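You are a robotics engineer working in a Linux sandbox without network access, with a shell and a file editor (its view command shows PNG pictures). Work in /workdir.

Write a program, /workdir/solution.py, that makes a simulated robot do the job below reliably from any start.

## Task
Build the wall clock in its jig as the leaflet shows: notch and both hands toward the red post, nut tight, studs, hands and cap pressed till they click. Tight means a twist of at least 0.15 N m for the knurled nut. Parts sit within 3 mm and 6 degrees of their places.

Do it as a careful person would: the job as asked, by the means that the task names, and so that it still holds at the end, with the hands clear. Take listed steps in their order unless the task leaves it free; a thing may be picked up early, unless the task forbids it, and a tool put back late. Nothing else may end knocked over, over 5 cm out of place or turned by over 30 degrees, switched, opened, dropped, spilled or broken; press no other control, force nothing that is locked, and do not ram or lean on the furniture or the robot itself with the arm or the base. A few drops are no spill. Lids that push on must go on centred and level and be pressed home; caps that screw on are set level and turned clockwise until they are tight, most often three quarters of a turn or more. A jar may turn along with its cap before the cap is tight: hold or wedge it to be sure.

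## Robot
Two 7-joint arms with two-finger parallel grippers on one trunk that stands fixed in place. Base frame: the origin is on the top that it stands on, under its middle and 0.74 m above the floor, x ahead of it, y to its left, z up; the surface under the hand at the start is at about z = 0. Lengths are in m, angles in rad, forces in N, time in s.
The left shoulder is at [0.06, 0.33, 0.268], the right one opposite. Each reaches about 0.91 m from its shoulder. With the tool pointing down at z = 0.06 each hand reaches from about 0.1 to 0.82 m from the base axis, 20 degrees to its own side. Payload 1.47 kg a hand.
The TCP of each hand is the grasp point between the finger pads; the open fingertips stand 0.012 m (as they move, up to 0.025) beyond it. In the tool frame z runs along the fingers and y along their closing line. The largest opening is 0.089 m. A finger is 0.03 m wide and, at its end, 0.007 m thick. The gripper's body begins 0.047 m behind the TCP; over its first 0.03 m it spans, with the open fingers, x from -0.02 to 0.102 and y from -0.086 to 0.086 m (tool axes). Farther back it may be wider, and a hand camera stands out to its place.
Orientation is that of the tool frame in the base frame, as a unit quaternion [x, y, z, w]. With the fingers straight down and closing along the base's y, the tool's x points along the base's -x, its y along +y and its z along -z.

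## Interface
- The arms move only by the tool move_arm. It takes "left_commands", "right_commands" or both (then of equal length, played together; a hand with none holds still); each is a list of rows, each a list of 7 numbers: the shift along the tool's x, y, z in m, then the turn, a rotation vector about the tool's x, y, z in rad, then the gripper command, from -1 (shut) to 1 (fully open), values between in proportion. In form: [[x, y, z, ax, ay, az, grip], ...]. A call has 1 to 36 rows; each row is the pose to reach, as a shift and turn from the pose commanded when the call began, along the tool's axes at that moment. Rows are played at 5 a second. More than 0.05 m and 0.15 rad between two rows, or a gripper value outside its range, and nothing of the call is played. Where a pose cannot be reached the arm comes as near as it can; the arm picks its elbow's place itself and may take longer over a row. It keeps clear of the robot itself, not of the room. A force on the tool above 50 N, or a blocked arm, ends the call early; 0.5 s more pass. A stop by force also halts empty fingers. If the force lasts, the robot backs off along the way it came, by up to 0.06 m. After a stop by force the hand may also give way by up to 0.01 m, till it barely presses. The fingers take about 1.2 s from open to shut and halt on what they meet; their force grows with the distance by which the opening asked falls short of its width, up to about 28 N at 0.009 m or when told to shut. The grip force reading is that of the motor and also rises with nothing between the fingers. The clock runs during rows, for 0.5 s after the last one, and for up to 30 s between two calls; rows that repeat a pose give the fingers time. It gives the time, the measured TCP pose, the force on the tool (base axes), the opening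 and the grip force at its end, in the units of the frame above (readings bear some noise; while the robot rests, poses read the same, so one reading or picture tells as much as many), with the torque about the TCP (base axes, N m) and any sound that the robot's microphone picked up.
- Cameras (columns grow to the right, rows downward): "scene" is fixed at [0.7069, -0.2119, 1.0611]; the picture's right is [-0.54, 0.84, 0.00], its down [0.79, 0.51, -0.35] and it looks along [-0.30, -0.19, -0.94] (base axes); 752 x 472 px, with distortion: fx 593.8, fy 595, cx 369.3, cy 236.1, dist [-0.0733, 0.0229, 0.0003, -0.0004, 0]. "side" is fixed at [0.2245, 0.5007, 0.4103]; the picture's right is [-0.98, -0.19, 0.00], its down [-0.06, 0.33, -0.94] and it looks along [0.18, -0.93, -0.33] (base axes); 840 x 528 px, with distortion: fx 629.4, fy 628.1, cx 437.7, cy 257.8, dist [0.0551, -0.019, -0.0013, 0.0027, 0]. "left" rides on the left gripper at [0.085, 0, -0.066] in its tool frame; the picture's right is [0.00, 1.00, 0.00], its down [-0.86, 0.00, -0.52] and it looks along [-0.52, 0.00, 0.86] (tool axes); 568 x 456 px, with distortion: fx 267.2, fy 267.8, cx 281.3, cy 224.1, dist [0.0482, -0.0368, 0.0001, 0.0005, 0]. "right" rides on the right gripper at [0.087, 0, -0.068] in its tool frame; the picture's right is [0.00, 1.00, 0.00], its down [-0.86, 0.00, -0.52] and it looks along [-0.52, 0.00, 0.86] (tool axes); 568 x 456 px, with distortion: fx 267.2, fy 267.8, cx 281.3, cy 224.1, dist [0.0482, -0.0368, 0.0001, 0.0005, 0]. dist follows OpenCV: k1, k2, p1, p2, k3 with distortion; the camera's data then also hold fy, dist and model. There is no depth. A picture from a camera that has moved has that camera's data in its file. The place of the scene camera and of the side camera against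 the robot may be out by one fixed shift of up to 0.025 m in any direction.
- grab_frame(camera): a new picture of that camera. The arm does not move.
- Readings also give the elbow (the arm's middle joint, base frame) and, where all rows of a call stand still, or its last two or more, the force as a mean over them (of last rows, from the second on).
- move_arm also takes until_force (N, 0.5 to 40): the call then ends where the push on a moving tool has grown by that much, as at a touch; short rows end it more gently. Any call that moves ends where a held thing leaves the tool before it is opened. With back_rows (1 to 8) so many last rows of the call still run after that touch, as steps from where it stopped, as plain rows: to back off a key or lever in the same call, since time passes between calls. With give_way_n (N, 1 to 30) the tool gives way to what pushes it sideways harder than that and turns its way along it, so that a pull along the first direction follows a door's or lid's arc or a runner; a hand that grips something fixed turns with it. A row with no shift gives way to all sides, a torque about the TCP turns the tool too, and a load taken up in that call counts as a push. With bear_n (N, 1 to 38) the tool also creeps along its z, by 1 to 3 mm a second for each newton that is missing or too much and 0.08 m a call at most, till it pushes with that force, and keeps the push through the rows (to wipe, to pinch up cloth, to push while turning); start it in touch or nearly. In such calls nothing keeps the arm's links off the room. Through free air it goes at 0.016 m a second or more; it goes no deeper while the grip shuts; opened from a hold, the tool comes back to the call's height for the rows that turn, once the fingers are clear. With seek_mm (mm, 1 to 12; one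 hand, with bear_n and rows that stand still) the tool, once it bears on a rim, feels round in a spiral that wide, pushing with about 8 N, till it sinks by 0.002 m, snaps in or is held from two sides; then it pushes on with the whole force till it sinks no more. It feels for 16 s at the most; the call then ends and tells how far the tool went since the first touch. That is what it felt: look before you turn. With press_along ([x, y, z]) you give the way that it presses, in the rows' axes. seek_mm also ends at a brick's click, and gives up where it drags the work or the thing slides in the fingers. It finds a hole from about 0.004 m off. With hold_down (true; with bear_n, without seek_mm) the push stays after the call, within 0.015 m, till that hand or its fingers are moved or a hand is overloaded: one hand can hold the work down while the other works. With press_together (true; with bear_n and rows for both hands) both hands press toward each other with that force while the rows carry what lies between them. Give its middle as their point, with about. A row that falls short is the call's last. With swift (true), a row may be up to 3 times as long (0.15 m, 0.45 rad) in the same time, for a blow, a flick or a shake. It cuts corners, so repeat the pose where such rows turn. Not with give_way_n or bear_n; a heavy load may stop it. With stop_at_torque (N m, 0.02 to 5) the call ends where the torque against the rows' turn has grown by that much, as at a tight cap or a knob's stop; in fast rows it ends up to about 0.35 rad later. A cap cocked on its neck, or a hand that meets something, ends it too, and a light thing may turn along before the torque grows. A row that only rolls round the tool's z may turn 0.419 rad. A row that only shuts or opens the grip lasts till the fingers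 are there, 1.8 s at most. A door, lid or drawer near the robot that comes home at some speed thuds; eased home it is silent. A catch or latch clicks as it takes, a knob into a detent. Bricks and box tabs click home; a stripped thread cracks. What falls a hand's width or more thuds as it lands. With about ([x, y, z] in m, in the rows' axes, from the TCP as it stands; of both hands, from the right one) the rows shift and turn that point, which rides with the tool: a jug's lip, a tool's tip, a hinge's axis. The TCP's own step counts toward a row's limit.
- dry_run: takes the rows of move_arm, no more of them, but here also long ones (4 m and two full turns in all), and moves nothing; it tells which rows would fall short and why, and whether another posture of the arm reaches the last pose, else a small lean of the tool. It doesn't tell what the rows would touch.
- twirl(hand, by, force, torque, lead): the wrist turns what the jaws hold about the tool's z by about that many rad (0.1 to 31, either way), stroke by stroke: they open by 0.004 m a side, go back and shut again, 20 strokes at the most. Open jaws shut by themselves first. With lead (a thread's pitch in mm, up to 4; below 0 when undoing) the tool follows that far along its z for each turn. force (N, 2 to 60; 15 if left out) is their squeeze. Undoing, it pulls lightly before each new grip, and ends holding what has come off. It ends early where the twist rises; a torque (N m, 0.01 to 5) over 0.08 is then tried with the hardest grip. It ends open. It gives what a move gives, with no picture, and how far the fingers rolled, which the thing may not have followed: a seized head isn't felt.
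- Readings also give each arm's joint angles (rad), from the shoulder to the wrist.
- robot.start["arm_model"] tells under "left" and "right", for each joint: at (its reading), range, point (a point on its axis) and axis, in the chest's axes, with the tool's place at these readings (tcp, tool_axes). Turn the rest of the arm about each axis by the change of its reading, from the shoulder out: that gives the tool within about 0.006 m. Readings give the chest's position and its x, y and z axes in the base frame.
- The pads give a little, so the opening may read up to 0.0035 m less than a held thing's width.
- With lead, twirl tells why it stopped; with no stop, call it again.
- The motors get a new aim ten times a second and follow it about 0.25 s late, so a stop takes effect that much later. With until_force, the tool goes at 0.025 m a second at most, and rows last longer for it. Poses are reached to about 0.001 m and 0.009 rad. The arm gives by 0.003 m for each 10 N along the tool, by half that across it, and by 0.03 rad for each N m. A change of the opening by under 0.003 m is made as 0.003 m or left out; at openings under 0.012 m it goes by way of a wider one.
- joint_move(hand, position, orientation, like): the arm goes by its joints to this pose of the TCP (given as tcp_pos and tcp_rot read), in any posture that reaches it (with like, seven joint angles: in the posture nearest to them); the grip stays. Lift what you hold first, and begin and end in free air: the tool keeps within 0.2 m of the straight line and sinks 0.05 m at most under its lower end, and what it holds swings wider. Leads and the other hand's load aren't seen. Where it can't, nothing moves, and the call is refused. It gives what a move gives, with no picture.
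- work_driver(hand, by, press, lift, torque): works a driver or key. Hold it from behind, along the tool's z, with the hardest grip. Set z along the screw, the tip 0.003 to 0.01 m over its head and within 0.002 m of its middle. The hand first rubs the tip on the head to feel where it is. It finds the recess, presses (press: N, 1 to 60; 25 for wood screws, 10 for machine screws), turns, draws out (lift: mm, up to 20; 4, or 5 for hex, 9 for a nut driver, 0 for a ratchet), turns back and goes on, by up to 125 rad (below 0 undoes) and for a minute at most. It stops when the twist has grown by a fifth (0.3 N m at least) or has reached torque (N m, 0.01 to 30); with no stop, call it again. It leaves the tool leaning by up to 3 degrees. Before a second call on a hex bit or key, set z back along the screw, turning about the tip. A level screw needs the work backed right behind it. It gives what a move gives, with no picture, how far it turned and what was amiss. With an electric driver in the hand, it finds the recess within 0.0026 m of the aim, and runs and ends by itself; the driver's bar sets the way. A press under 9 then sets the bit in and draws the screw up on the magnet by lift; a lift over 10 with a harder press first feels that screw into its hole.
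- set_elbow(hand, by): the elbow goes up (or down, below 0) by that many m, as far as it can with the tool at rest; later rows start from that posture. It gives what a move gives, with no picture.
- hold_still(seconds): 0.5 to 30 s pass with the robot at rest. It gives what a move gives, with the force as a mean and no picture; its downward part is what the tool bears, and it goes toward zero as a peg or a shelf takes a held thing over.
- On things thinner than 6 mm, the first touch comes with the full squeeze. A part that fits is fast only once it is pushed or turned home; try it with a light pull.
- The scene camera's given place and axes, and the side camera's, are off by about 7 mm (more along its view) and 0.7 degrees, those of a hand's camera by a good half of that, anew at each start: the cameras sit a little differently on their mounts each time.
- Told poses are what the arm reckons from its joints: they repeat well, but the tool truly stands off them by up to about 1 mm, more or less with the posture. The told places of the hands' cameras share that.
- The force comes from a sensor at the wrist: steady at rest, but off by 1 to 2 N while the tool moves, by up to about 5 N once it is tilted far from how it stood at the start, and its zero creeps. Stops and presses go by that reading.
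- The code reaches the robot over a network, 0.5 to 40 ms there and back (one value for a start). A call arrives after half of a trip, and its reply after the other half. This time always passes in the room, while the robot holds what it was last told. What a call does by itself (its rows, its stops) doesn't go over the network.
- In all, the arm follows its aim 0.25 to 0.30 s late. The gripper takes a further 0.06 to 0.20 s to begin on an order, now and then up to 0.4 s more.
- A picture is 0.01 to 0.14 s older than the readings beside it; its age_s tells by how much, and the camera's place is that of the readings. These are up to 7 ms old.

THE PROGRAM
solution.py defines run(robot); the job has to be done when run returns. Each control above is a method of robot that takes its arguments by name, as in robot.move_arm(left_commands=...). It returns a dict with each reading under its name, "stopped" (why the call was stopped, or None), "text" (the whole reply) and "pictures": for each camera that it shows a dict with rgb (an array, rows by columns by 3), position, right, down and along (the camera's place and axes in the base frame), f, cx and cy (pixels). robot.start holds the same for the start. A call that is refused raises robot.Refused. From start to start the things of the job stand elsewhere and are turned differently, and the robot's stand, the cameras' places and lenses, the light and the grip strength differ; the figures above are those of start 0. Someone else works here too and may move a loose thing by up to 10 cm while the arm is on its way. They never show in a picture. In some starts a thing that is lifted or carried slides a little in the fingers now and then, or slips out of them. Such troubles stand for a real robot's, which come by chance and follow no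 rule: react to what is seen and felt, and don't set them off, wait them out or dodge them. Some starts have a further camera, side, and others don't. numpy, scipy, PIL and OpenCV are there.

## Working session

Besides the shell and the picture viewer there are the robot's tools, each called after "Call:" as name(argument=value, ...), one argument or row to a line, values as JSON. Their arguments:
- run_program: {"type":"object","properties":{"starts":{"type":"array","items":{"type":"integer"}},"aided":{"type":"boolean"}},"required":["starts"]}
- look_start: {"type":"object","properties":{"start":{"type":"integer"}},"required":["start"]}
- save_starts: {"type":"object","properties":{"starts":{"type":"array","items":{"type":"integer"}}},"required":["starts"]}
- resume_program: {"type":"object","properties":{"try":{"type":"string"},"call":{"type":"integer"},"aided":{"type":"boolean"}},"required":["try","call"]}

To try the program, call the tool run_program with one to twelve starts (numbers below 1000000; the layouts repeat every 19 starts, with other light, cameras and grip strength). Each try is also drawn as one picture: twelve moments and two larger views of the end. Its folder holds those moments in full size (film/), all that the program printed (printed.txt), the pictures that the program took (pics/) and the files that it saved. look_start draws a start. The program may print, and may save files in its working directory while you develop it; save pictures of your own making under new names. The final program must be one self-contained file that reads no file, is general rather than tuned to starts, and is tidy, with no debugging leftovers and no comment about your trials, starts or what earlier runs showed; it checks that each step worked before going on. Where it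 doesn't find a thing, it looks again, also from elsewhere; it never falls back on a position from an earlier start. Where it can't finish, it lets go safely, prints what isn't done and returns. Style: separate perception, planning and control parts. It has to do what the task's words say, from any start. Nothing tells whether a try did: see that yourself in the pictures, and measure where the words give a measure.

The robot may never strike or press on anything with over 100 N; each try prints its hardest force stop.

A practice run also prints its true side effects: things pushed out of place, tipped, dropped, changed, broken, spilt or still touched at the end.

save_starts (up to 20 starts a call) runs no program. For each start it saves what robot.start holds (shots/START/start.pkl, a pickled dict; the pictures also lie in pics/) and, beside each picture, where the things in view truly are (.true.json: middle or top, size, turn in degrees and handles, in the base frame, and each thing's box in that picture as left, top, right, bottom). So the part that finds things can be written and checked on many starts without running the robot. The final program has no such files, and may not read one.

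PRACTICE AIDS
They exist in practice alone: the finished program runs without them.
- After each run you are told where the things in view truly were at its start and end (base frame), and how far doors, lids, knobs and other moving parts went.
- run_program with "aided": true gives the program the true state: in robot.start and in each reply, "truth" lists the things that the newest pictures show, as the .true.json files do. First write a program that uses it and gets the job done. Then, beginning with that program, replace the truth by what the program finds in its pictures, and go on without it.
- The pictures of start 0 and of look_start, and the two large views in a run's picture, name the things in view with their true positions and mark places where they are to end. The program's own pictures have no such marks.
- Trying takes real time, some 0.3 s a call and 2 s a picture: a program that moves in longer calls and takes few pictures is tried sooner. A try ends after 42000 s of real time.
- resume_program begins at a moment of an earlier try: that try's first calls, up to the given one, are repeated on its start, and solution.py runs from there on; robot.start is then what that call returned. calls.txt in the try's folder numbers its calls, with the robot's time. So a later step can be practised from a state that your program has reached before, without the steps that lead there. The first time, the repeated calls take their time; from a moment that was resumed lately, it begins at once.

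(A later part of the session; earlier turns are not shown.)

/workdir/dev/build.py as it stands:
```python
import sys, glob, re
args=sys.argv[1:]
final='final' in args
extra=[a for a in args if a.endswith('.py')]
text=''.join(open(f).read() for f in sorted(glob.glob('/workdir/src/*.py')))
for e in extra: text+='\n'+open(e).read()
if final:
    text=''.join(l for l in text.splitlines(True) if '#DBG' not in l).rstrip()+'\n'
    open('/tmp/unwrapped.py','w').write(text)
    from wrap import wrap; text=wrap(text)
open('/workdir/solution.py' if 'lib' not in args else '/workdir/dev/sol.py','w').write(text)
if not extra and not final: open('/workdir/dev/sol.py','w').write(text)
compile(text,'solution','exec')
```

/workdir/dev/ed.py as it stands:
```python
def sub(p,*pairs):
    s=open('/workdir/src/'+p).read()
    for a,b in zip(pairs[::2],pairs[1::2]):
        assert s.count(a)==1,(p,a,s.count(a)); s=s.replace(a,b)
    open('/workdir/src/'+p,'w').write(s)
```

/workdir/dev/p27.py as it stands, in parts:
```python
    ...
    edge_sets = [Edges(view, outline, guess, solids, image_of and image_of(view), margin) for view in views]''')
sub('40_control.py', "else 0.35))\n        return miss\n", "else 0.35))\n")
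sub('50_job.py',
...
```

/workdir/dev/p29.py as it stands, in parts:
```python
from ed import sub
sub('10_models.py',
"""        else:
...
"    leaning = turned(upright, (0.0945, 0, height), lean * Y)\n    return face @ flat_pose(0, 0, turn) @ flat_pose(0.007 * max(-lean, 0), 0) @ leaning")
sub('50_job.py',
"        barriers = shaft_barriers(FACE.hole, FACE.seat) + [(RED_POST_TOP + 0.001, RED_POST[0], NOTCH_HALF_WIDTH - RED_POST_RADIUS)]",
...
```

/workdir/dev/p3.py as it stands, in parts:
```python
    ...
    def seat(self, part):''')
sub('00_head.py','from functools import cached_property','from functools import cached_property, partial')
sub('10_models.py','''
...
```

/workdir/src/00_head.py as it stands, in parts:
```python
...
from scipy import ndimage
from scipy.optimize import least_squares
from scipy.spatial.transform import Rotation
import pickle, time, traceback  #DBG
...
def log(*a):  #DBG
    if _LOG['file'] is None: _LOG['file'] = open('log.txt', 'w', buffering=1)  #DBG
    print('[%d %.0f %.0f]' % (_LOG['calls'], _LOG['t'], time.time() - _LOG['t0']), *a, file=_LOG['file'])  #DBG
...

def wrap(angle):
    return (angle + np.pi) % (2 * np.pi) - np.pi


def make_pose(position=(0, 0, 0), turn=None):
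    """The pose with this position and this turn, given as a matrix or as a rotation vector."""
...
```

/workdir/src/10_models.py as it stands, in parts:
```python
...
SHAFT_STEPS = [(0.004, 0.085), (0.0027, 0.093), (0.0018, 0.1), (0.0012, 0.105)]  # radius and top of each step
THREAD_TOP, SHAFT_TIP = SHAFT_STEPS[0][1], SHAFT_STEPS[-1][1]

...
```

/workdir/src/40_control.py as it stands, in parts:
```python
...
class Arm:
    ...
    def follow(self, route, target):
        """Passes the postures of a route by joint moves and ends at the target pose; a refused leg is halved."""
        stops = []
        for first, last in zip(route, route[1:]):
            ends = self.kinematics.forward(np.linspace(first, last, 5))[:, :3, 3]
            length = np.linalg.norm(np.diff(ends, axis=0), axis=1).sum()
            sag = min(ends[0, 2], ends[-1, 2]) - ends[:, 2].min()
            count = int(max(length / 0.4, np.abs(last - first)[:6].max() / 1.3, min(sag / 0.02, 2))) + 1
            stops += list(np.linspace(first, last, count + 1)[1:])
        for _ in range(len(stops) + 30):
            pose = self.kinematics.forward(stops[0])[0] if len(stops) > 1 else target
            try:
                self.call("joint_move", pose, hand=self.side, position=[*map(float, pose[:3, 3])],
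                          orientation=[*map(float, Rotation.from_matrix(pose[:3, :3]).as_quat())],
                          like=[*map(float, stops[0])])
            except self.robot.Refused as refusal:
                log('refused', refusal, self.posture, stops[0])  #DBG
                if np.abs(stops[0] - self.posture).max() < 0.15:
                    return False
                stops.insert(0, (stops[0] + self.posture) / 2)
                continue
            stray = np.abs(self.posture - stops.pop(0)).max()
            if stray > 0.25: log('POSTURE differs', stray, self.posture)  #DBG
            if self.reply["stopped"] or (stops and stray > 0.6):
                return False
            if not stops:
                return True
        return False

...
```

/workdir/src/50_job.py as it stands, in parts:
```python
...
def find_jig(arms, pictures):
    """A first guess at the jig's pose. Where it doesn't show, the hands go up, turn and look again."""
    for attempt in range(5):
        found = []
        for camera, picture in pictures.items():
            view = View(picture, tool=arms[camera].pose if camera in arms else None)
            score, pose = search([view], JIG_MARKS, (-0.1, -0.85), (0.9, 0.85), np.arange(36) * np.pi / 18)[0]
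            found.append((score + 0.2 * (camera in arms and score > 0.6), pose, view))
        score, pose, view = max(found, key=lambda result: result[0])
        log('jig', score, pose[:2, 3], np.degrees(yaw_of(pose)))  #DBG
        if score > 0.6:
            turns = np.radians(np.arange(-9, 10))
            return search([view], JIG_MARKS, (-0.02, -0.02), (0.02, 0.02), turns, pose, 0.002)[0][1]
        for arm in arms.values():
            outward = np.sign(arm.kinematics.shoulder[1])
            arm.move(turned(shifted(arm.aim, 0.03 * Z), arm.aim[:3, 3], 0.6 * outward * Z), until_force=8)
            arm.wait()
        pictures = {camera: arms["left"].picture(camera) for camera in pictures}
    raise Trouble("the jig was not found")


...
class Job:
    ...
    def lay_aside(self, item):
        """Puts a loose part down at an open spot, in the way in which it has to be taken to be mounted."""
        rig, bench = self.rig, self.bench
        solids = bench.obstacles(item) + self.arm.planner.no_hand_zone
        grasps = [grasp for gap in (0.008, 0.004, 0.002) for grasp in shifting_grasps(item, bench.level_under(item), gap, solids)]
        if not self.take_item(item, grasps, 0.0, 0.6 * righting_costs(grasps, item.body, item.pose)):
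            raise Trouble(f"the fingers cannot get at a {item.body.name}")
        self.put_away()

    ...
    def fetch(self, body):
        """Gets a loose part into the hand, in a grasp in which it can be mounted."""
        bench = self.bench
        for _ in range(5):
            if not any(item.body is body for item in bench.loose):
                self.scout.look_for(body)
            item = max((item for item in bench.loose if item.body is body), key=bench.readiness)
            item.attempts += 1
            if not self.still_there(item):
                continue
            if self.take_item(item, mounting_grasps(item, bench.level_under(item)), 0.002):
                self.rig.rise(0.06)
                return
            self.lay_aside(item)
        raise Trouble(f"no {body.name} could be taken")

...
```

```bash
cd /workdir/dev; cat > p30.py <<'EOF'
from ed import sub
sub('00_head.py',"from scipy.optimize import least_squares\n","", "def wrap(angle):\n    return (angle + np.pi) % (2 * np.pi) - np.pi\n\n\n","def wrap(angle): return (angle + np.pi) % (2 * np.pi) - np.pi  #DBG\n")
sub('10_models.py',"THREAD_TOP, SHAFT_TIP = SHAFT_STEPS[0][1], SHAFT_STEPS[-1][1]","SHAFT_TIP = SHAFT_STEPS[-1][1]")
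sub('40_control.py',"Refused as refusal:","Refused:","log('refused', refusal,","log('refused', traceback.format_exc(0),")
sub('50_job.py',"    for attempt in range(5):\n        found","    for _ in range(5):\n        found",
'to be mounted."""\n        rig, bench = self.rig, self.bench\n        solids','to be mounted."""\n        bench = self.bench\n        solids')
EOF
python3 p30.py; cd ..; python3 dev/build.py final; python3 dev/lint.py solution.py | grep -v WORD; cp solution.py dev/final_1.py; tar czf dev/src_final1.tgz src; du -sh runs; df -h . | tail -1
```

```text
2.2G	runs
/dev/vda        252G  3.8G   78G   5% /
```

Call:
run_program(
  starts=[99,102,105,106,107,108,109,113,190,191],
)

```text
start 99: the program ran to its end; ended at 1382 s after 909 calls; force stops 0; side effects: none; picture: runs/044_start99/film.png
truly, at the start (base frame, m): steel hanger middle [0.252, 0.154, 0.023], turned 135.0 degrees; rubber washer middle [0.382, 0.283, 0.024], turned -135.0 degrees; poured clock face middle [0.603, 0.543, 0.043], turned -120.0 degrees; brass washer middle [0.345, 0.246, 0.023], turned -135.0 degrees; knurled nut middle [0.569, 0.292, 0.011], turned 152.0 degrees; hour stud middle [0.209, 0.096, 0.006], turned 74.0 degrees; hour stud middle [0.56, 0.366, 0.016], turned -178.0 degrees; hour stud middle [0.075, 0.138, 0.006], turned -109.0 degrees; hour stud middle [0.203, 0.412, 0.006], turned -74.0 degrees; short hour hand middle [0.403, 0.224, 0.026], turned 135.0 degrees; long minute hand middle [0.318, 0.139, 0.026], turned 135.0 degrees; white cap middle [0.47, 0.197, 0.006], turned -157.0 degrees; clock movement middle [0.498, 0.393, 0.075], turned -135.0 degrees; leaflet middle [0.694, 0.184, 0.133], turned -146.0 degrees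; parts board middle [0.315, 0.209, 0.011], turned -135.0 degrees
truly, at the end (base frame, m): steel hanger middle [0.513, 0.378, 0.062], turned -137.0 degrees; rubber washer middle [0.499, 0.393, 0.064], turned -106.0 degrees; poured clock face middle [0.498, 0.393, 0.068], turned -135.0 degrees; brass washer middle [0.499, 0.393, 0.072], turned -106.0 degrees; knurled nut middle [0.498, 0.393, 0.078], turned 126.0 degrees; hour stud middle [0.442, 0.337, 0.074], turned -110.0 degrees; hour stud middle [0.555, 0.449, 0.074], turned -123.0 degrees; hour stud middle [0.442, 0.45, 0.074], turned -126.0 degrees; hour stud middle [0.555, 0.336, 0.074], turned 129.0 degrees; short hour hand middle [0.51, 0.382, 0.089], turned -134.0 degrees; long minute hand middle [0.517, 0.374, 0.096], turned -135.0 degrees; white cap middle [0.498, 0.393, 0.106], turned -143.0 degrees; clock movement middle [0.498, 0.393, 0.075], turned -135.0 degrees; drying stand middle [0.603, 0.543, 0.02], turned -120.0 degrees; leaflet middle [0.694, 0.183, 0.133], turned -146.0 degrees; parts board middle [0.315, 0.209, 0.011], turned -135.0 degrees

start 102: the program ran to its end; ended at 1452 s after 938 calls; force stops 0; side effects: none; picture: runs/044_start102/film.png
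truly, at the start (base frame, m): steel hanger middle [0.205, 0.104, 0.023], turned 134.0 degrees; rubber washer middle [0.336, 0.232, 0.024], turned -136.0 degrees; poured clock face middle [0.505, 0.537, 0.043], turned -166.0 degrees; brass washer middle [0.298, 0.195, 0.023], turned -136.0 degrees; knurled nut middle [0.26, -0.014, 0.005], turned -105.0 degrees; hour stud middle [0.131, 0.217, 0.006], turned 160.0 degrees; hour stud middle [0.372, 0.307, 0.016], turned -104.0 degrees; hour stud middle [0.072, 0.043, 0.006], turned -67.0 degrees; hour stud middle [0.069, 0.088, 0.006], turned -66.0 degrees; short hour hand middle [0.357, 0.173, 0.026], turned 134.0 degrees; long minute hand middle [0.271, 0.089, 0.026], turned 134.0 degrees; white cap middle [0.28, 0.349, 0.006], turned -16.0 degrees; clock movement middle [0.428, 0.322, 0.075], turned -135.0 degrees; drying stand middle [0.505, 0.537, 0.02], turned -166.0 degrees; parts board middle [0.268, 0.158, 0.011], turned -136.0 degrees; leaflet middle [0.613, 0.092, 0.133], turned -142.0 degrees
truly, at the end (base frame, m): steel hanger middle [0.443, 0.307, 0.062], turned -135.0 degrees; rubber washer middle [0.428, 0.322, 0.064], turned -103.0 degrees; poured clock face middle [0.427, 0.322, 0.068], turned -135.0 degrees; brass washer middle [0.428, 0.322, 0.072], turned -106.0 degrees; knurled nut middle [0.428, 0.322, 0.078], turned -78.0 degrees; hour stud middle [0.371, 0.379, 0.074], turned 126.0 degrees; hour stud middle [0.484, 0.266, 0.074], turned 50.0 degrees; hour stud middle [0.371, 0.266, 0.074], turned -114.0 degrees; hour stud middle [0.484, 0.379, 0.074], turned -119.0 degrees; short hour hand middle [0.357, 0.172, 0.026], turned 134.0 degrees; long minute hand middle [0.271, 0.088,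 0.026], turned 134.0 degrees; white cap middle [0.28, 0.349, 0.006], turned -16.0 degrees; clock movement middle [0.428, 0.322, 0.075], turned -135.0 degrees; parts board middle [0.268, 0.158, 0.011], turned -136.0 degrees; leaflet middle [0.645, 0.096, 0.133], turned -140.0 degrees; drying stand middle [0.505, 0.537, 0.02], turned -166.0 degrees
Not done: the hour hand: the hand met something on its way to a part
Not done: the minute hand
Not done: the cap

start 105: the program ran to its end; ended at 1454 s after 911 calls; force stops 0; side effects: none; picture: runs/044_start105/film.png
truly, at the start (base frame, m): steel hanger middle [0.297, -0.101, 0.023], turned 19.0 degrees; rubber washer middle [0.357, -0.274, 0.024], turned 109.0 degrees; poured clock face middle [0.697, -0.592, 0.043], turned 160.0 degrees; brass washer middle [0.34, -0.225, 0.023], turned 109.0 degrees; knurled nut middle [0.576, -0.333, 0.005], turned -109.0 degrees; hour stud middle [0.52, -0.472, 0.016], turned 61.0 degrees; hour stud middle [0.536, -0.408, 0.016], turned 153.0 degrees; hour stud middle [0.231, -0.309, 0.006], turned -144.0 degrees; hour stud middle [0.521, -0.257, 0.006], turned -173.0 degrees; short hour hand middle [0.295, -0.268, 0.026], turned 19.0 degrees; long minute hand middle [0.255, -0.154, 0.026], turned 19.0 degrees; white cap middle [0.568, -0.472, 0.006], turned 41.0 degrees; clock movement middle [0.463, -0.428, 0.075], turned 135.0 degrees; parts board middle [0.32, -0.181, 0.011], turned 109.0 degrees; leaflet middle [0.278, -0.676, 0.133], turned 148.0 degrees; drying stand middle [0.697, -0.592, 0.02], turned 160.0 degrees
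truly, at the end (base frame, m): steel hanger middle [0.448, -0.443, 0.062], turned 135.0 degrees; rubber washer middle [0.463, -0.427, 0.064], turned 76.0 degrees; poured clock face middle [0.462, -0.427, 0.068], turned 136.0 degrees; brass washer middle [0.462, -0.427, 0.072], turned 74.0 degrees; knurled nut middle [0.463, -0.428, 0.078], turned -146.0 degrees; hour stud middle [0.405, -0.371, 0.074], turned 76.0 degrees; hour stud middle [0.406, -0.484, 0.074], turned 71.0 degrees; hour stud middle [0.518, -0.37, 0.074], turned 124.0 degrees; hour stud middle [0.519, -0.483, 0.074], turned 83.0 degrees; short hour hand middle [0.451, -0.439, 0.089], turned 134.0 degrees; long minute hand middle [0.444, -0.446, 0.096], turned 135.0 degrees; white cap middle [0.463, -0.428, 0.106], turned 55.0 degrees; clock movement middle [0.463, -0.428, 0.075], turned 135.0 degrees; leaflet middle [0.278, -0.676, 0.133], turned 148.0 degrees; parts board middle [0.32, -0.181, 0.011], turned 109.0 degrees; drying stand middle [0.697, -0.592, 0.02], turned 160.0 degrees

start 106: the program ran to its end; ended at 1392 s after 914 calls; force stops 0; side effects: none; picture: runs/044_start106/film.png
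truly, at the start (base frame, m): steel hanger middle [0.139, 0.2, 0.023], turned 131.0 degrees; rubber washer middle [0.278, 0.319, 0.024], turned -139.0 degrees; poured clock face middle [0.587, 0.592, 0.043], turned -113.0 degrees; brass washer middle [0.239, 0.285, 0.023], turned -139.0 degrees; knurled nut middle [0.566, 0.334, 0.005], turned -67.0 degrees; hour stud middle [0.036, 0.135, 0.006], turned -98.0 degrees; hour stud middle [0.32, 0.063, 0.006], turned 173.0 degrees; hour stud middle [0.482, 0.204, 0.006], turned -30.0 degrees; hour stud middle [0.384, 0.212, 0.006], turned 172.0 degrees; short hour hand middle [0.295, 0.259, 0.026], turned 131.0 degrees; long minute hand middle [0.204, 0.18, 0.026], turned 131.0 degrees; white cap middle [0.288, 0.479, 0.006], turned 161.0 degrees; leaflet middle [0.574, 0.118, 0.133], turned -136.0 degrees; clock movement middle [0.428, 0.393, 0.075], turned -135.0 degrees; parts board middle [0.206, 0.25, 0.011], turned -139.0 degrees
truly, at the end (base frame, m): steel hanger middle [0.444, 0.379, 0.065], turned -128.0 degrees; rubber washer middle [0.427, 0.393, 0.065], turned -18.0 degrees; poured clock face middle [0.426, 0.393, 0.071], turned -135.0 degrees; brass washer middle [0.427, 0.393, 0.075], turned 155.0 degrees; knurled nut middle [0.428, 0.393, 0.08], turned -123.0 degrees; hour stud middle [0.483, 0.337, 0.078], turned 89.0 degrees; hour stud middle [0.37, 0.336, 0.075], turned 103.0 degrees; hour stud middle [0.482, 0.45, 0.077], turned 85.0 degrees; hour stud middle [0.369, 0.449, 0.074], turned 94.0 degrees; short hour hand middle [0.441, 0.383, 0.089], turned -126.0 degrees; long minute hand middle [0.446, 0.374, 0.096], turned -135.0 degrees; white cap middle [0.428, 0.393, 0.106], turned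 146.0 degrees; clock movement middle [0.428, 0.393, 0.075], turned -135.0 degrees; drying stand middle [0.587, 0.592, 0.02], turned -113.0 degrees; leaflet middle [0.574, 0.118, 0.133], turned -136.0 degrees; parts board middle [0.206, 0.25, 0.011], turned -139.0 degrees
Not done: the hour hand does not point to the red post

start 107: the program ran to its end; ended at 1238 s after 758 calls; force stops 0; side effects: none; picture: runs/044_start107/film.png
truly, at the start (base frame, m): steel hanger middle [0.26, -0.146, 0.023], turned 45.0 degrees; rubber washer middle [0.389, -0.276, 0.024], turned 135.0 degrees; poured clock face middle [0.674, -0.614, 0.043], turned 169.0 degrees; brass washer middle [0.352, -0.239, 0.023], turned 135.0 degrees; knurled nut middle [0.297, -0.383, 0.005], turned -118.0 degrees; hour stud middle [0.185, -0.069, 0.006], turned 63.0 degrees; hour stud middle [0.176, -0.108, 0.006], turned 161.0 degrees; hour stud middle [0.261, -0.361, 0.006], turned -6.0 degrees; hour stud middle [0.451, -0.279, 0.006], turned -154.0 degrees; short hour hand middle [0.33, -0.297, 0.026], turned 45.0 degrees; long minute hand middle [0.245, -0.212, 0.026], turned 45.0 degrees; white cap middle [0.292, -0.111, 0.02], turned -104.0 degrees; clock movement middle [0.499, -0.392, 0.075], turned 135.0 degrees; leaflet middle [0.325, -0.64, 0.133], turned 132.0 degrees; parts board middle [0.315, -0.209, 0.011], turned 135.0 degrees
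truly, at the end (base frame, m): steel hanger middle [0.483, -0.407, 0.062], turned 134.0 degrees; rubber washer middle [0.498, -0.392, 0.064], turned 107.0 degrees; poured clock face middle [0.498, -0.392, 0.068], turned 135.0 degrees; brass washer middle [0.498, -0.393, 0.072], turned 104.0 degrees; knurled nut middle [0.498, -0.392, 0.078], turned 96.0 degrees; hour stud middle [0.555, -0.335, 0.074], turned 89.0 degrees; hour stud middle [0.442, -0.335, 0.074], turned 92.0 degrees; hour stud middle [0.442, -0.448, 0.074], turned 89.0 degrees; hour stud middle [0.555, -0.448, 0.074], turned 82.0 degrees; short hour hand middle [0.486, -0.404, 0.089], turned 134.0 degrees; long minute hand middle [0.479, -0.411, 0.096], turned 135.0 degrees; white cap middle [0.498, -0.392, 0.106], turned -146.0 degrees; clock movement middle [0.498, -0.392, 0.075], turned 135.0 degrees; leaflet middle [0.325, -0.64, 0.133], turned 132.0 degrees; parts board middle [0.315, -0.209, 0.011], turned 135.0 degrees; drying stand middle [0.674, -0.614, 0.02], turned 169.0 degrees

start 108: the program ran to its end; ended at 2179 s after 1501 calls; force stops 0; side effects: none; picture: runs/044_start108/film.png
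truly, at the start (base frame, m): steel hanger middle [0.147, 0.015, 0.023], turned 129.0 degrees; rubber washer middle [0.289, 0.13, 0.024], turned -141.0 degrees; poured clock face middle [0.47, 0.443, 0.043], turned -129.0 degrees; brass washer middle [0.249, 0.097, 0.023], turned -141.0 degrees; knurled nut middle [0.4, 0.213, 0.015], turned 147.0 degrees; hour stud middle [0.297, 0.402, 0.006], turned 173.0 degrees; hour stud middle [0.261, 0.304, 0.006], turned 56.0 degrees; hour stud middle [0.375, 0.125, 0.008], turned -119.0 degrees; hour stud middle [0.106, -0.12, 0.006], turned -22.0 degrees; short hour hand middle [0.305, 0.069, 0.026], turned 129.0 degrees; long minute hand middle [0.211, -0.006, 0.026], turned 129.0 degrees; white cap middle [0.414, 0.256, 0.016], turned -124.0 degrees; drying stand middle [0.47, 0.443, 0.02], turned -129.0 degrees; clock movement middle [0.357, 0.251, 0.075], turned -135.0 degrees; leaflet middle [0.549, 0.028, 0.133], turned -132.0 degrees; white tip cap middle [0.664, 0.59, 0.025], turned -135.0 degrees
truly, at the end (base frame, m): steel hanger middle [0.371, 0.237, 0.062], turned -135.0 degrees; rubber washer middle [0.356, 0.252, 0.064], turned -104.0 degrees; poured clock face middle [0.356, 0.251, 0.068], turned -135.0 degrees; brass washer middle [0.356, 0.252, 0.072], turned -106.0 degrees; knurled nut middle [0.356, 0.251, 0.078], turned 99.0 degrees; hour stud middle [0.3, 0.308, 0.074], turned 63.0 degrees; hour stud middle [0.3, 0.195, 0.074], turned 28.0 degrees; hour stud middle [0.413, 0.308, 0.074], turned 43.0 degrees; hour stud middle [0.413, 0.195, 0.074], turned 26.0 degrees; short hour hand middle [0.368, 0.24, 0.089], turned -134.0 degrees; long minute hand middle [0.319, -0.048, 0.005], turned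 -95.0 degrees; white cap middle [0.54, 0.321, 0.006], turned -110.0 degrees; leaflet middle [0.549, 0.028, 0.133], turned -132.0 degrees; parts board middle [0.215, 0.063, 0.011], turned -141.0 degrees; clock movement middle [0.356, 0.251, 0.075], turned -135.0 degrees
Not done: the minute hand: a minute hand was not found
Not done: the cap

start 109: the program ran to its end; ended at 1329 s after 851 calls; force stops 0; side effects: none; picture: runs/044_start109/film.png
truly, at the start (base frame, m): steel hanger middle [0.252, 0.153, 0.023], turned 135.0 degrees; rubber washer middle [0.382, 0.283, 0.024], turned -135.0 degrees; poured clock face middle [0.7, 0.595, 0.043], turned -137.0 degrees; brass washer middle [0.345, 0.246, 0.023], turned -135.0 degrees; knurled nut middle [0.458, 0.003, 0.005], turned 177.0 degrees; hour stud middle [0.188, 0.319, 0.006], turned -94.0 degrees; hour stud middle [0.199, 0.276, 0.006], turned -21.0 degrees; hour stud middle [0.465, 0.358, 0.016], turned 161.0 degrees; hour stud middle [0.503, 0.166, 0.006], turned 155.0 degrees; short hour hand middle [0.403, 0.224, 0.026], turned 135.0 degrees; long minute hand middle [0.319, 0.139, 0.026], turned 135.0 degrees; white cap middle [0.531, 0.236, 0.006], turned 6.0 degrees; clock movement middle [0.499, 0.392, 0.075], turned -135.0 degrees; leaflet middle [0.708, 0.133, 0.133], turned -135.0 degrees; parts board middle [0.315, 0.209, 0.011], turned -135.0 degrees; drying stand middle [0.7, 0.595, 0.02], turned -137.0 degrees
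truly, at the end (base frame, m): steel hanger middle [0.513, 0.379, 0.062], turned -136.0 degrees; rubber washer middle [0.498, 0.393, 0.064], turned -135.0 degrees; poured clock face middle [0.498, 0.393, 0.068], turned -135.0 degrees; brass washer middle [0.497, 0.393, 0.072], turned -107.0 degrees; knurled nut middle [0.498, 0.393, 0.078], turned -157.0 degrees; hour stud middle [0.441, 0.337, 0.074], turned 100.0 degrees; hour stud middle [0.441, 0.45, 0.074], turned 62.0 degrees; hour stud middle [0.554, 0.337, 0.074], turned 168.0 degrees; hour stud middle [0.555, 0.45, 0.074], turned -96.0 degrees; short hour hand middle [0.51, 0.381, 0.089], turned -134.0 degrees; long minute hand middle [0.517, 0.374, 0.096], turned -135.0 degrees; white cap middle [0.498, 0.393, 0.106], turned 20.0 degrees; clock movement middle [0.498, 0.393, 0.075], turned -135.0 degrees; parts board middle [0.315, 0.209, 0.011], turned -135.0 degrees; drying stand middle [0.7, 0.595, 0.02], turned -137.0 degrees; leaflet middle [0.708, 0.133, 0.133], turned -135.0 degrees

start 113: the program ran to its end; ended at 1222 s after 780 calls; force stops 0; side effects: none; picture: runs/044_start113/film.png
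truly, at the start (base frame, m): steel hanger middle [0.278, -0.175, 0.023], turned 47.0 degrees; rubber washer middle [0.412, -0.299, 0.024], turned 137.0 degrees; poured clock face middle [0.678, -0.588, 0.043], turned 140.0 degrees; brass washer middle [0.374, -0.263, 0.023], turned 137.0 degrees; knurled nut middle [0.387, -0.377, 0.012], turned 145.0 degrees; hour stud middle [0.248, -0.074, 0.006], turned 101.0 degrees; hour stud middle [0.653, -0.196, 0.006], turned 4.0 degrees; hour stud middle [0.518, -0.097, 0.006], turned -98.0 degrees; hour stud middle [0.297, -0.349, 0.006], turned 119.0 degrees; short hour hand middle [0.354, -0.323, 0.026], turned 47.0 degrees; long minute hand middle [0.266, -0.241, 0.026], turned 47.0 degrees; white cap middle [0.65, -0.394, 0.006], turned 76.0 degrees; leaflet middle [0.267, -0.604, 0.133], turned 121.0 degrees; clock movement middle [0.534, -0.428, 0.075], turned 135.0 degrees; parts board middle [0.335, -0.235, 0.011], turned 137.0 degrees; drying stand middle [0.678, -0.588, 0.02], turned 140.0 degrees
truly, at the end (base frame, m): steel hanger middle [0.518, -0.442, 0.062], turned 134.0 degrees; rubber washer middle [0.534, -0.428, 0.064], turned 135.0 degrees; poured clock face middle [0.534, -0.428, 0.068], turned 135.0 degrees; brass washer middle [0.534, -0.427, 0.072], turned 134.0 degrees; knurled nut middle [0.533, -0.428, 0.078], turned 156.0 degrees; hour stud middle [0.477, -0.372, 0.074], turned 88.0 degrees; hour stud middle [0.59, -0.485, 0.074], turned 92.0 degrees; hour stud middle [0.477, -0.485, 0.074], turned 91.0 degrees; hour stud middle [0.59, -0.372, 0.074], turned 89.0 degrees; short hour hand middle [0.522, -0.44, 0.089], turned 138.0 degrees; long minute hand middle [0.515, -0.447,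 0.096], turned 135.0 degrees; white cap middle [0.533, -0.428, 0.106], turned 77.0 degrees; clock movement middle [0.533, -0.428, 0.075], turned 135.0 degrees; drying stand middle [0.678, -0.588, 0.02], turned 140.0 degrees; parts board middle [0.335, -0.235, 0.011], turned 137.0 degrees; leaflet middle [0.267, -0.604, 0.133], turned 121.0 degrees

start 190: the program ran to its end; ended at 1347 s after 856 calls; force stops 0; side effects: none; picture: runs/044_start190/film.png
truly, at the start (base frame, m): steel hanger middle [0.224, -0.141, 0.023], turned 45.0 degrees; rubber washer middle [0.354, -0.269, 0.024], turned 135.0 degrees; poured clock face middle [0.636, -0.592, 0.043], turned 104.0 degrees; brass washer middle [0.317, -0.233, 0.023], turned 135.0 degrees; knurled nut middle [0.146, -0.052, 0.005], turned 89.0 degrees; hour stud middle [0.417, -0.111, 0.006], turned -117.0 degrees; hour stud middle [0.334, -0.421, 0.006], turned 151.0 degrees; hour stud middle [0.52, -0.254, 0.006], turned 13.0 degrees; hour stud middle [0.257, -0.405, 0.006], turned -51.0 degrees; short hour hand middle [0.295, -0.291, 0.026], turned 45.0 degrees; long minute hand middle [0.21, -0.207, 0.026], turned 45.0 degrees; white cap middle [0.196, -0.318, 0.006], turned 131.0 degrees; leaflet middle [0.268, -0.665, 0.133], turned 144.0 degrees; clock movement middle [0.463, -0.428, 0.075], turned 135.0 degrees; drying stand middle [0.636, -0.592, 0.02], turned 104.0 degrees; parts board middle [0.279, -0.202, 0.011], turned 135.0 degrees
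truly, at the end (base frame, m): steel hanger middle [0.448, -0.443, 0.062], turned 135.0 degrees; rubber washer middle [0.463, -0.428, 0.064], turned 105.0 degrees; poured clock face middle [0.463, -0.429, 0.068], turned 135.0 degrees; brass washer middle [0.463, -0.428, 0.072], turned 103.0 degrees; knurled nut middle [0.463, -0.428, 0.078], turned -10.0 degrees; hour stud middle [0.52, -0.372, 0.074], turned 117.0 degrees; hour stud middle [0.407, -0.372, 0.074], turned -128.0 degrees; hour stud middle [0.407, -0.485, 0.074], turned 76.0 degrees; hour stud middle [0.52, -0.485, 0.074], turned 73.0 degrees; short hour hand middle [0.451, -0.44, 0.089], turned 135.0 degrees; long minute hand middle [0.444, -0.447, 0.096], turned 135.0 degrees; white cap middle [0.463, -0.428, 0.106], turned 123.0 degrees; clock movement middle [0.463, -0.428, 0.075], turned 135.0 degrees; leaflet middle [0.268, -0.665, 0.133], turned 144.0 degrees; drying stand middle [0.636, -0.592, 0.02], turned 104.0 degrees; parts board middle [0.279, -0.202, 0.011], turned 135.0 degrees

start 191: the program ran to its end; ended at 1425 s after 906 calls; force stops 0; side effects: none; picture: runs/044_start191/film.png
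truly, at the start (base frame, m): steel hanger middle [0.229, -0.164, 0.023], turned 42.0 degrees; rubber washer middle [0.352, -0.3, 0.024], turned 132.0 degrees; poured clock face middle [0.731, -0.55, 0.043], turned 132.0 degrees; brass washer middle [0.317, -0.261, 0.023], turned 132.0 degrees; knurled nut middle [0.403, -0.488, 0.005], turned -80.0 degrees; hour stud middle [0.566, -0.3, 0.006], turned -127.0 degrees; hour stud middle [0.283, -0.004, 0.006], turned 178.0 degrees; hour stud middle [0.381, -0.38, 0.006], turned 47.0 degrees; hour stud middle [0.291, -0.107, 0.008], turned 39.0 degrees; short hour hand middle [0.292, -0.318, 0.026], turned 42.0 degrees; long minute hand middle [0.211, -0.229, 0.026], turned 42.0 degrees; white cap middle [0.56, -0.501, 0.006], turned -92.0 degrees; leaflet middle [0.332, -0.659, 0.133], turned 137.0 degrees; clock movement middle [0.499, -0.392, 0.075], turned 135.0 degrees; parts board middle [0.281, -0.229, 0.011], turned 132.0 degrees
truly, at the end (base frame, m): steel hanger middle [0.483, -0.407, 0.062], turned 134.0 degrees; rubber washer middle [0.498, -0.393, 0.064], turned 105.0 degrees; poured clock face middle [0.498, -0.393, 0.068], turned 135.0 degrees; brass washer middle [0.499, -0.393, 0.072], turned 116.0 degrees; knurled nut middle [0.498, -0.393, 0.078], turned -69.0 degrees; hour stud middle [0.442, -0.45, 0.074], turned 63.0 degrees; hour stud middle [0.555, -0.449, 0.074], turned 91.0 degrees; hour stud middle [0.442, -0.336, 0.074], turned 124.0 degrees; hour stud middle [0.555, -0.336, 0.074], turned 80.0 degrees; short hour hand middle [0.487, -0.405, 0.089], turned 135.0 degrees; long minute hand middle [0.48, -0.412, 0.096], turned 135.0 degrees; white cap middle [0.498, -0.393, 0.106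], turned -99.0 degrees; clock movement middle [0.498, -0.393, 0.075], turned 135.0 degrees; leaflet middle [0.332, -0.659, 0.133], turned 137.0 degrees; parts board middle [0.281, -0.229, 0.011], turned 132.0 degrees; drying stand middle [0.731, -0.55, 0.02], turned 132.0 degrees
```

```bash
cd /workdir; ls runs/044_start102 runs/044_start102/film; ls runs/044_start102/pics | wc -l; tail -n 75 runs/044_start102/calls.txt | cut -c1-220
```

```text
runs/044_start102:
calls.txt
film
film.png
pics
printed.txt
solution.py

runs/044_start102/film:
00_0s.png
01_53s.png
02_106s.png
03_157s.png
04_236s.png
05_306s.png
06_529s.png
07_687s.png
08_847s.png
09_1045s.png
10_1223s.png
11_1452s.png
270
857 1360.2 s move_arm
858 1361.3 s move_arm
859 1362.4 s move_arm
860 1363.5 s move_arm
861 1364.7 s move_arm
862 1365.8 s move_arm
863 1368.1 s move_arm
864 1385.2 s move_arm
865 1386.5 s move_arm
866 1387.6 s move_arm
867 1388.9 s joint_move
868 1390.3 s joint_move
869 1391.7 s joint_move
870 1392.8 s hold_still
871 1392.8 s grab_frame
872 1394.5 s move_arm
873 1395.7 s joint_move
874 1395.7 s dry_run
875 1396.9 s move_arm
876 1400.8 s move_arm
877 1401.9 s move_arm
878 1403.1 s move_arm
879 1404.2 s move_arm
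880 1405.3 s move_arm
881 1406.5 s move_arm
882 1407.6 s move_arm
883 1408.7 s move_arm
884 1409.8 s move_arm
885 1411.0 s move_arm
886 1412.1 s move_arm
887 1413.6 s move_arm
888 1414.5 s move_arm
889 1416.6 s move_arm
890 1417.6 s joint_move
891 1418.8 s joint_move
892 1418.8 s dry_run
893 1419.8 s hold_still
894 1419.8 s grab_frame
895 1421.5 s move_arm
896 1422.6 s move_arm
897 1423.6 s move_arm
898 1424.7 s joint_move
899 1424.7 s dry_run
900 1425.7 s hold_still
901 1425.7 s grab_frame
902 1427.4 s move_arm
903 1428.5 s move_arm
904 1429.6 s move_arm
905 1430.6 s joint_move
906 1430.6 s dry_run
907 1431.7 s hold_still
908 1431.7 s grab_frame
909 1433.2 s move_arm
910 1434.4 s move_arm
911 1435.4 s move_arm
912 1436.5 s joint_move
913 1436.5 s dry_run
914 1437.5 s hold_still
915 1437.5 s grab_frame
916 1439.1 s move_arm
917 1440.3 s move_arm
918 1441.3 s move_arm
919 1442.4 s joint_move
920 1442.4 s dry_run
921 1443.4 s hold_still
922 1443.4 s grab_frame
923 1445.0 s move_arm
924 1446.1 s move_arm
925 1447.2 s move_arm
926 1448.2 s joint_move
927 1448.2 s dry_run
928 1449.3 s hold_still
929 1449.3 s grab_frame
930 1451.0 s move_arm
931 1452.1 s move_arm
```

View /workdir/runs/044_start102/film.png

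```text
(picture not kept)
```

```bash
cd /workdir; ls runs/044_start102/pics | tail -20; f=$(ls runs/044_start102/pics/*left.json | tail -1); cat $f; ls dev | tr '\n' ' '
```

```text
902_left.json
902_left.png
905_left.json
905_left.png
918_left.json
918_left.png
936_left.json
936_left.png
959_left.json
959_left.png
966_left.json
966_left.png
973_left.json
973_left.png
981_left.json
981_left.png
988_left.json
988_left.png
995_left.json
995_left.png
{"position": [0.3424, 0.159, 0.1711], "right": [-0.7012, 0.713, -0.0026], "down": [0.6086, 0.6003, 0.5188], "along": [0.3715, 0.3622, -0.8549], "f": 267.2, "cx": 281.3, "cy": 224.1, "fy": 267.8, "dist": [0.0482, -0.0368, 0.0001, 0.0005, 0], "model": "radial", "age_s": 0.05}B0.pkl aid.py aid2.py build.py cal.pkl cam.py dv.py e1.py e10.py e11.py e12.py e13.py e14.py e15.py e16.py e17.py e18.py e19.py e2.py e20.py e3.py e4.py e5.py e6.py e7.py e8.py e9.py ed.py fake.py final_1.py good_042.py lg.sh lib0.py lint.py mont.py mounts.pkl mounts2.pkl off.py p1.py p10.py p11.py p12.py p13.py p14.py p15.py p16.py p17.py p18.py p19.py p2.py p26.py p27.py p28.py p29.py p3.py p30.py p4.py p5.py p6.py p7.py p8.py p9.py pk.py r.py seg.sh sol.py src_042.tgz src_final1.tgz src_pre27.tgz strict.py sum.sh summ.py t1.py t10.py t11.py t12.py t13.py t14.py t15.py t16.py t17.py t18.py t19.py t2.py t20.py t21.py t22.py t23.py t24.py t25.py t26.py t27.py t3.py t30.py t31.py t32.py t33.py t34.py t35.py t4.py t40.py t41.py t42.py t43.py t44.py t45.py t46.py t47.py t48.py t49.py t5.py t50.py t51.py t52.py t53.py t54.py t55.py t6.py t7.py t73.py t74.py t8.py t9.py things.pkl truth.py wrap.py # NOTES (dev) -- keep up to date
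```

View /workdir/runs/044_start106/film.png

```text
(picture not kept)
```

View /workdir/runs/044_start108/film.png

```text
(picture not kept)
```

```bash
cd /workdir
rm -rf runs/03[0-5]_* ; for s in 99 105 107 109 190 191; do rm -rf runs/044_start$s/pics; done; python3 dev/build.py; du -sh runs; cat dev/sum.sh dev/seg.sh
```

```text
2.4G	runs
#!/bin/bash
# sum.sh run... : troubles and key results
for r in "$@"; do r=${r#runs/}; echo "== $r $(tail -n 1 runs/$r/log.txt | cut -c1-40)"; grep -E "RAISED|SKIPPED|UNCL|DROPPED|NO WAY [1-9]|no path True|LINK CLOSE|POSTURE|DRY|Error|NOT DONE|WATCHDOG|leant|heard: (thud|crack)" runs/$r/log.txt | sed -E 's/^\[([0-9]+) [0-9]+ [0-9]+\] */\1 /; s/ +/ /g; s/([0-9]\.[0-9]{3})[0-9]+/\1/g' | cut -c1-${W:-130}
echo -n "steps: "; grep STEP runs/$r/log.txt | sed -E 's/^\[([0-9]+) .*STEP ([0-9]+).*/\2:\1/' | tr '\n' ' '; echo
echo -n "snaps: "; grep -E "  press \[.* True at" runs/$r/log.txt | sed -E 's/.*press \[ *[-0-9.]+ +[-0-9.]+ +([-0-9.]+).*True at ([-0-9]+).*/\1(\2)/' | tr '\n' ' '; echo
echo -n "inserts: "; grep -E "  insert|  seek" runs/$r/log.txt | awk '{printf "%s ", ($4=="seek")? "S" : substr($5,1,2)}'; echo; done
#!/bin/bash
# seg.sh run from to [all]: log lines between call numbers
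awk -v a=$2 -v b=$3 '{n=substr($1,2)+0} n>=a && n<=b' runs/$1/log.txt | { if [ -z "$4" ]; then grep -v -E '^\[[0-9 ]+\]     (move_arm|joint_move|hold_still)|  press \[|survey 0'; else cat; fi; } | sed -E 's/^\[([0-9]+) [0-9]+ [0-9]+\] */\1 /; s/ +/ /g; s/([0-9]\.[0-9]{3})[0-9]+/\1/g; s/; the commanded pose.*//; s/the force on the tool changed by as much as was asked/touch/; s/minus expected: //' | cut -c1-${W:-170}
```

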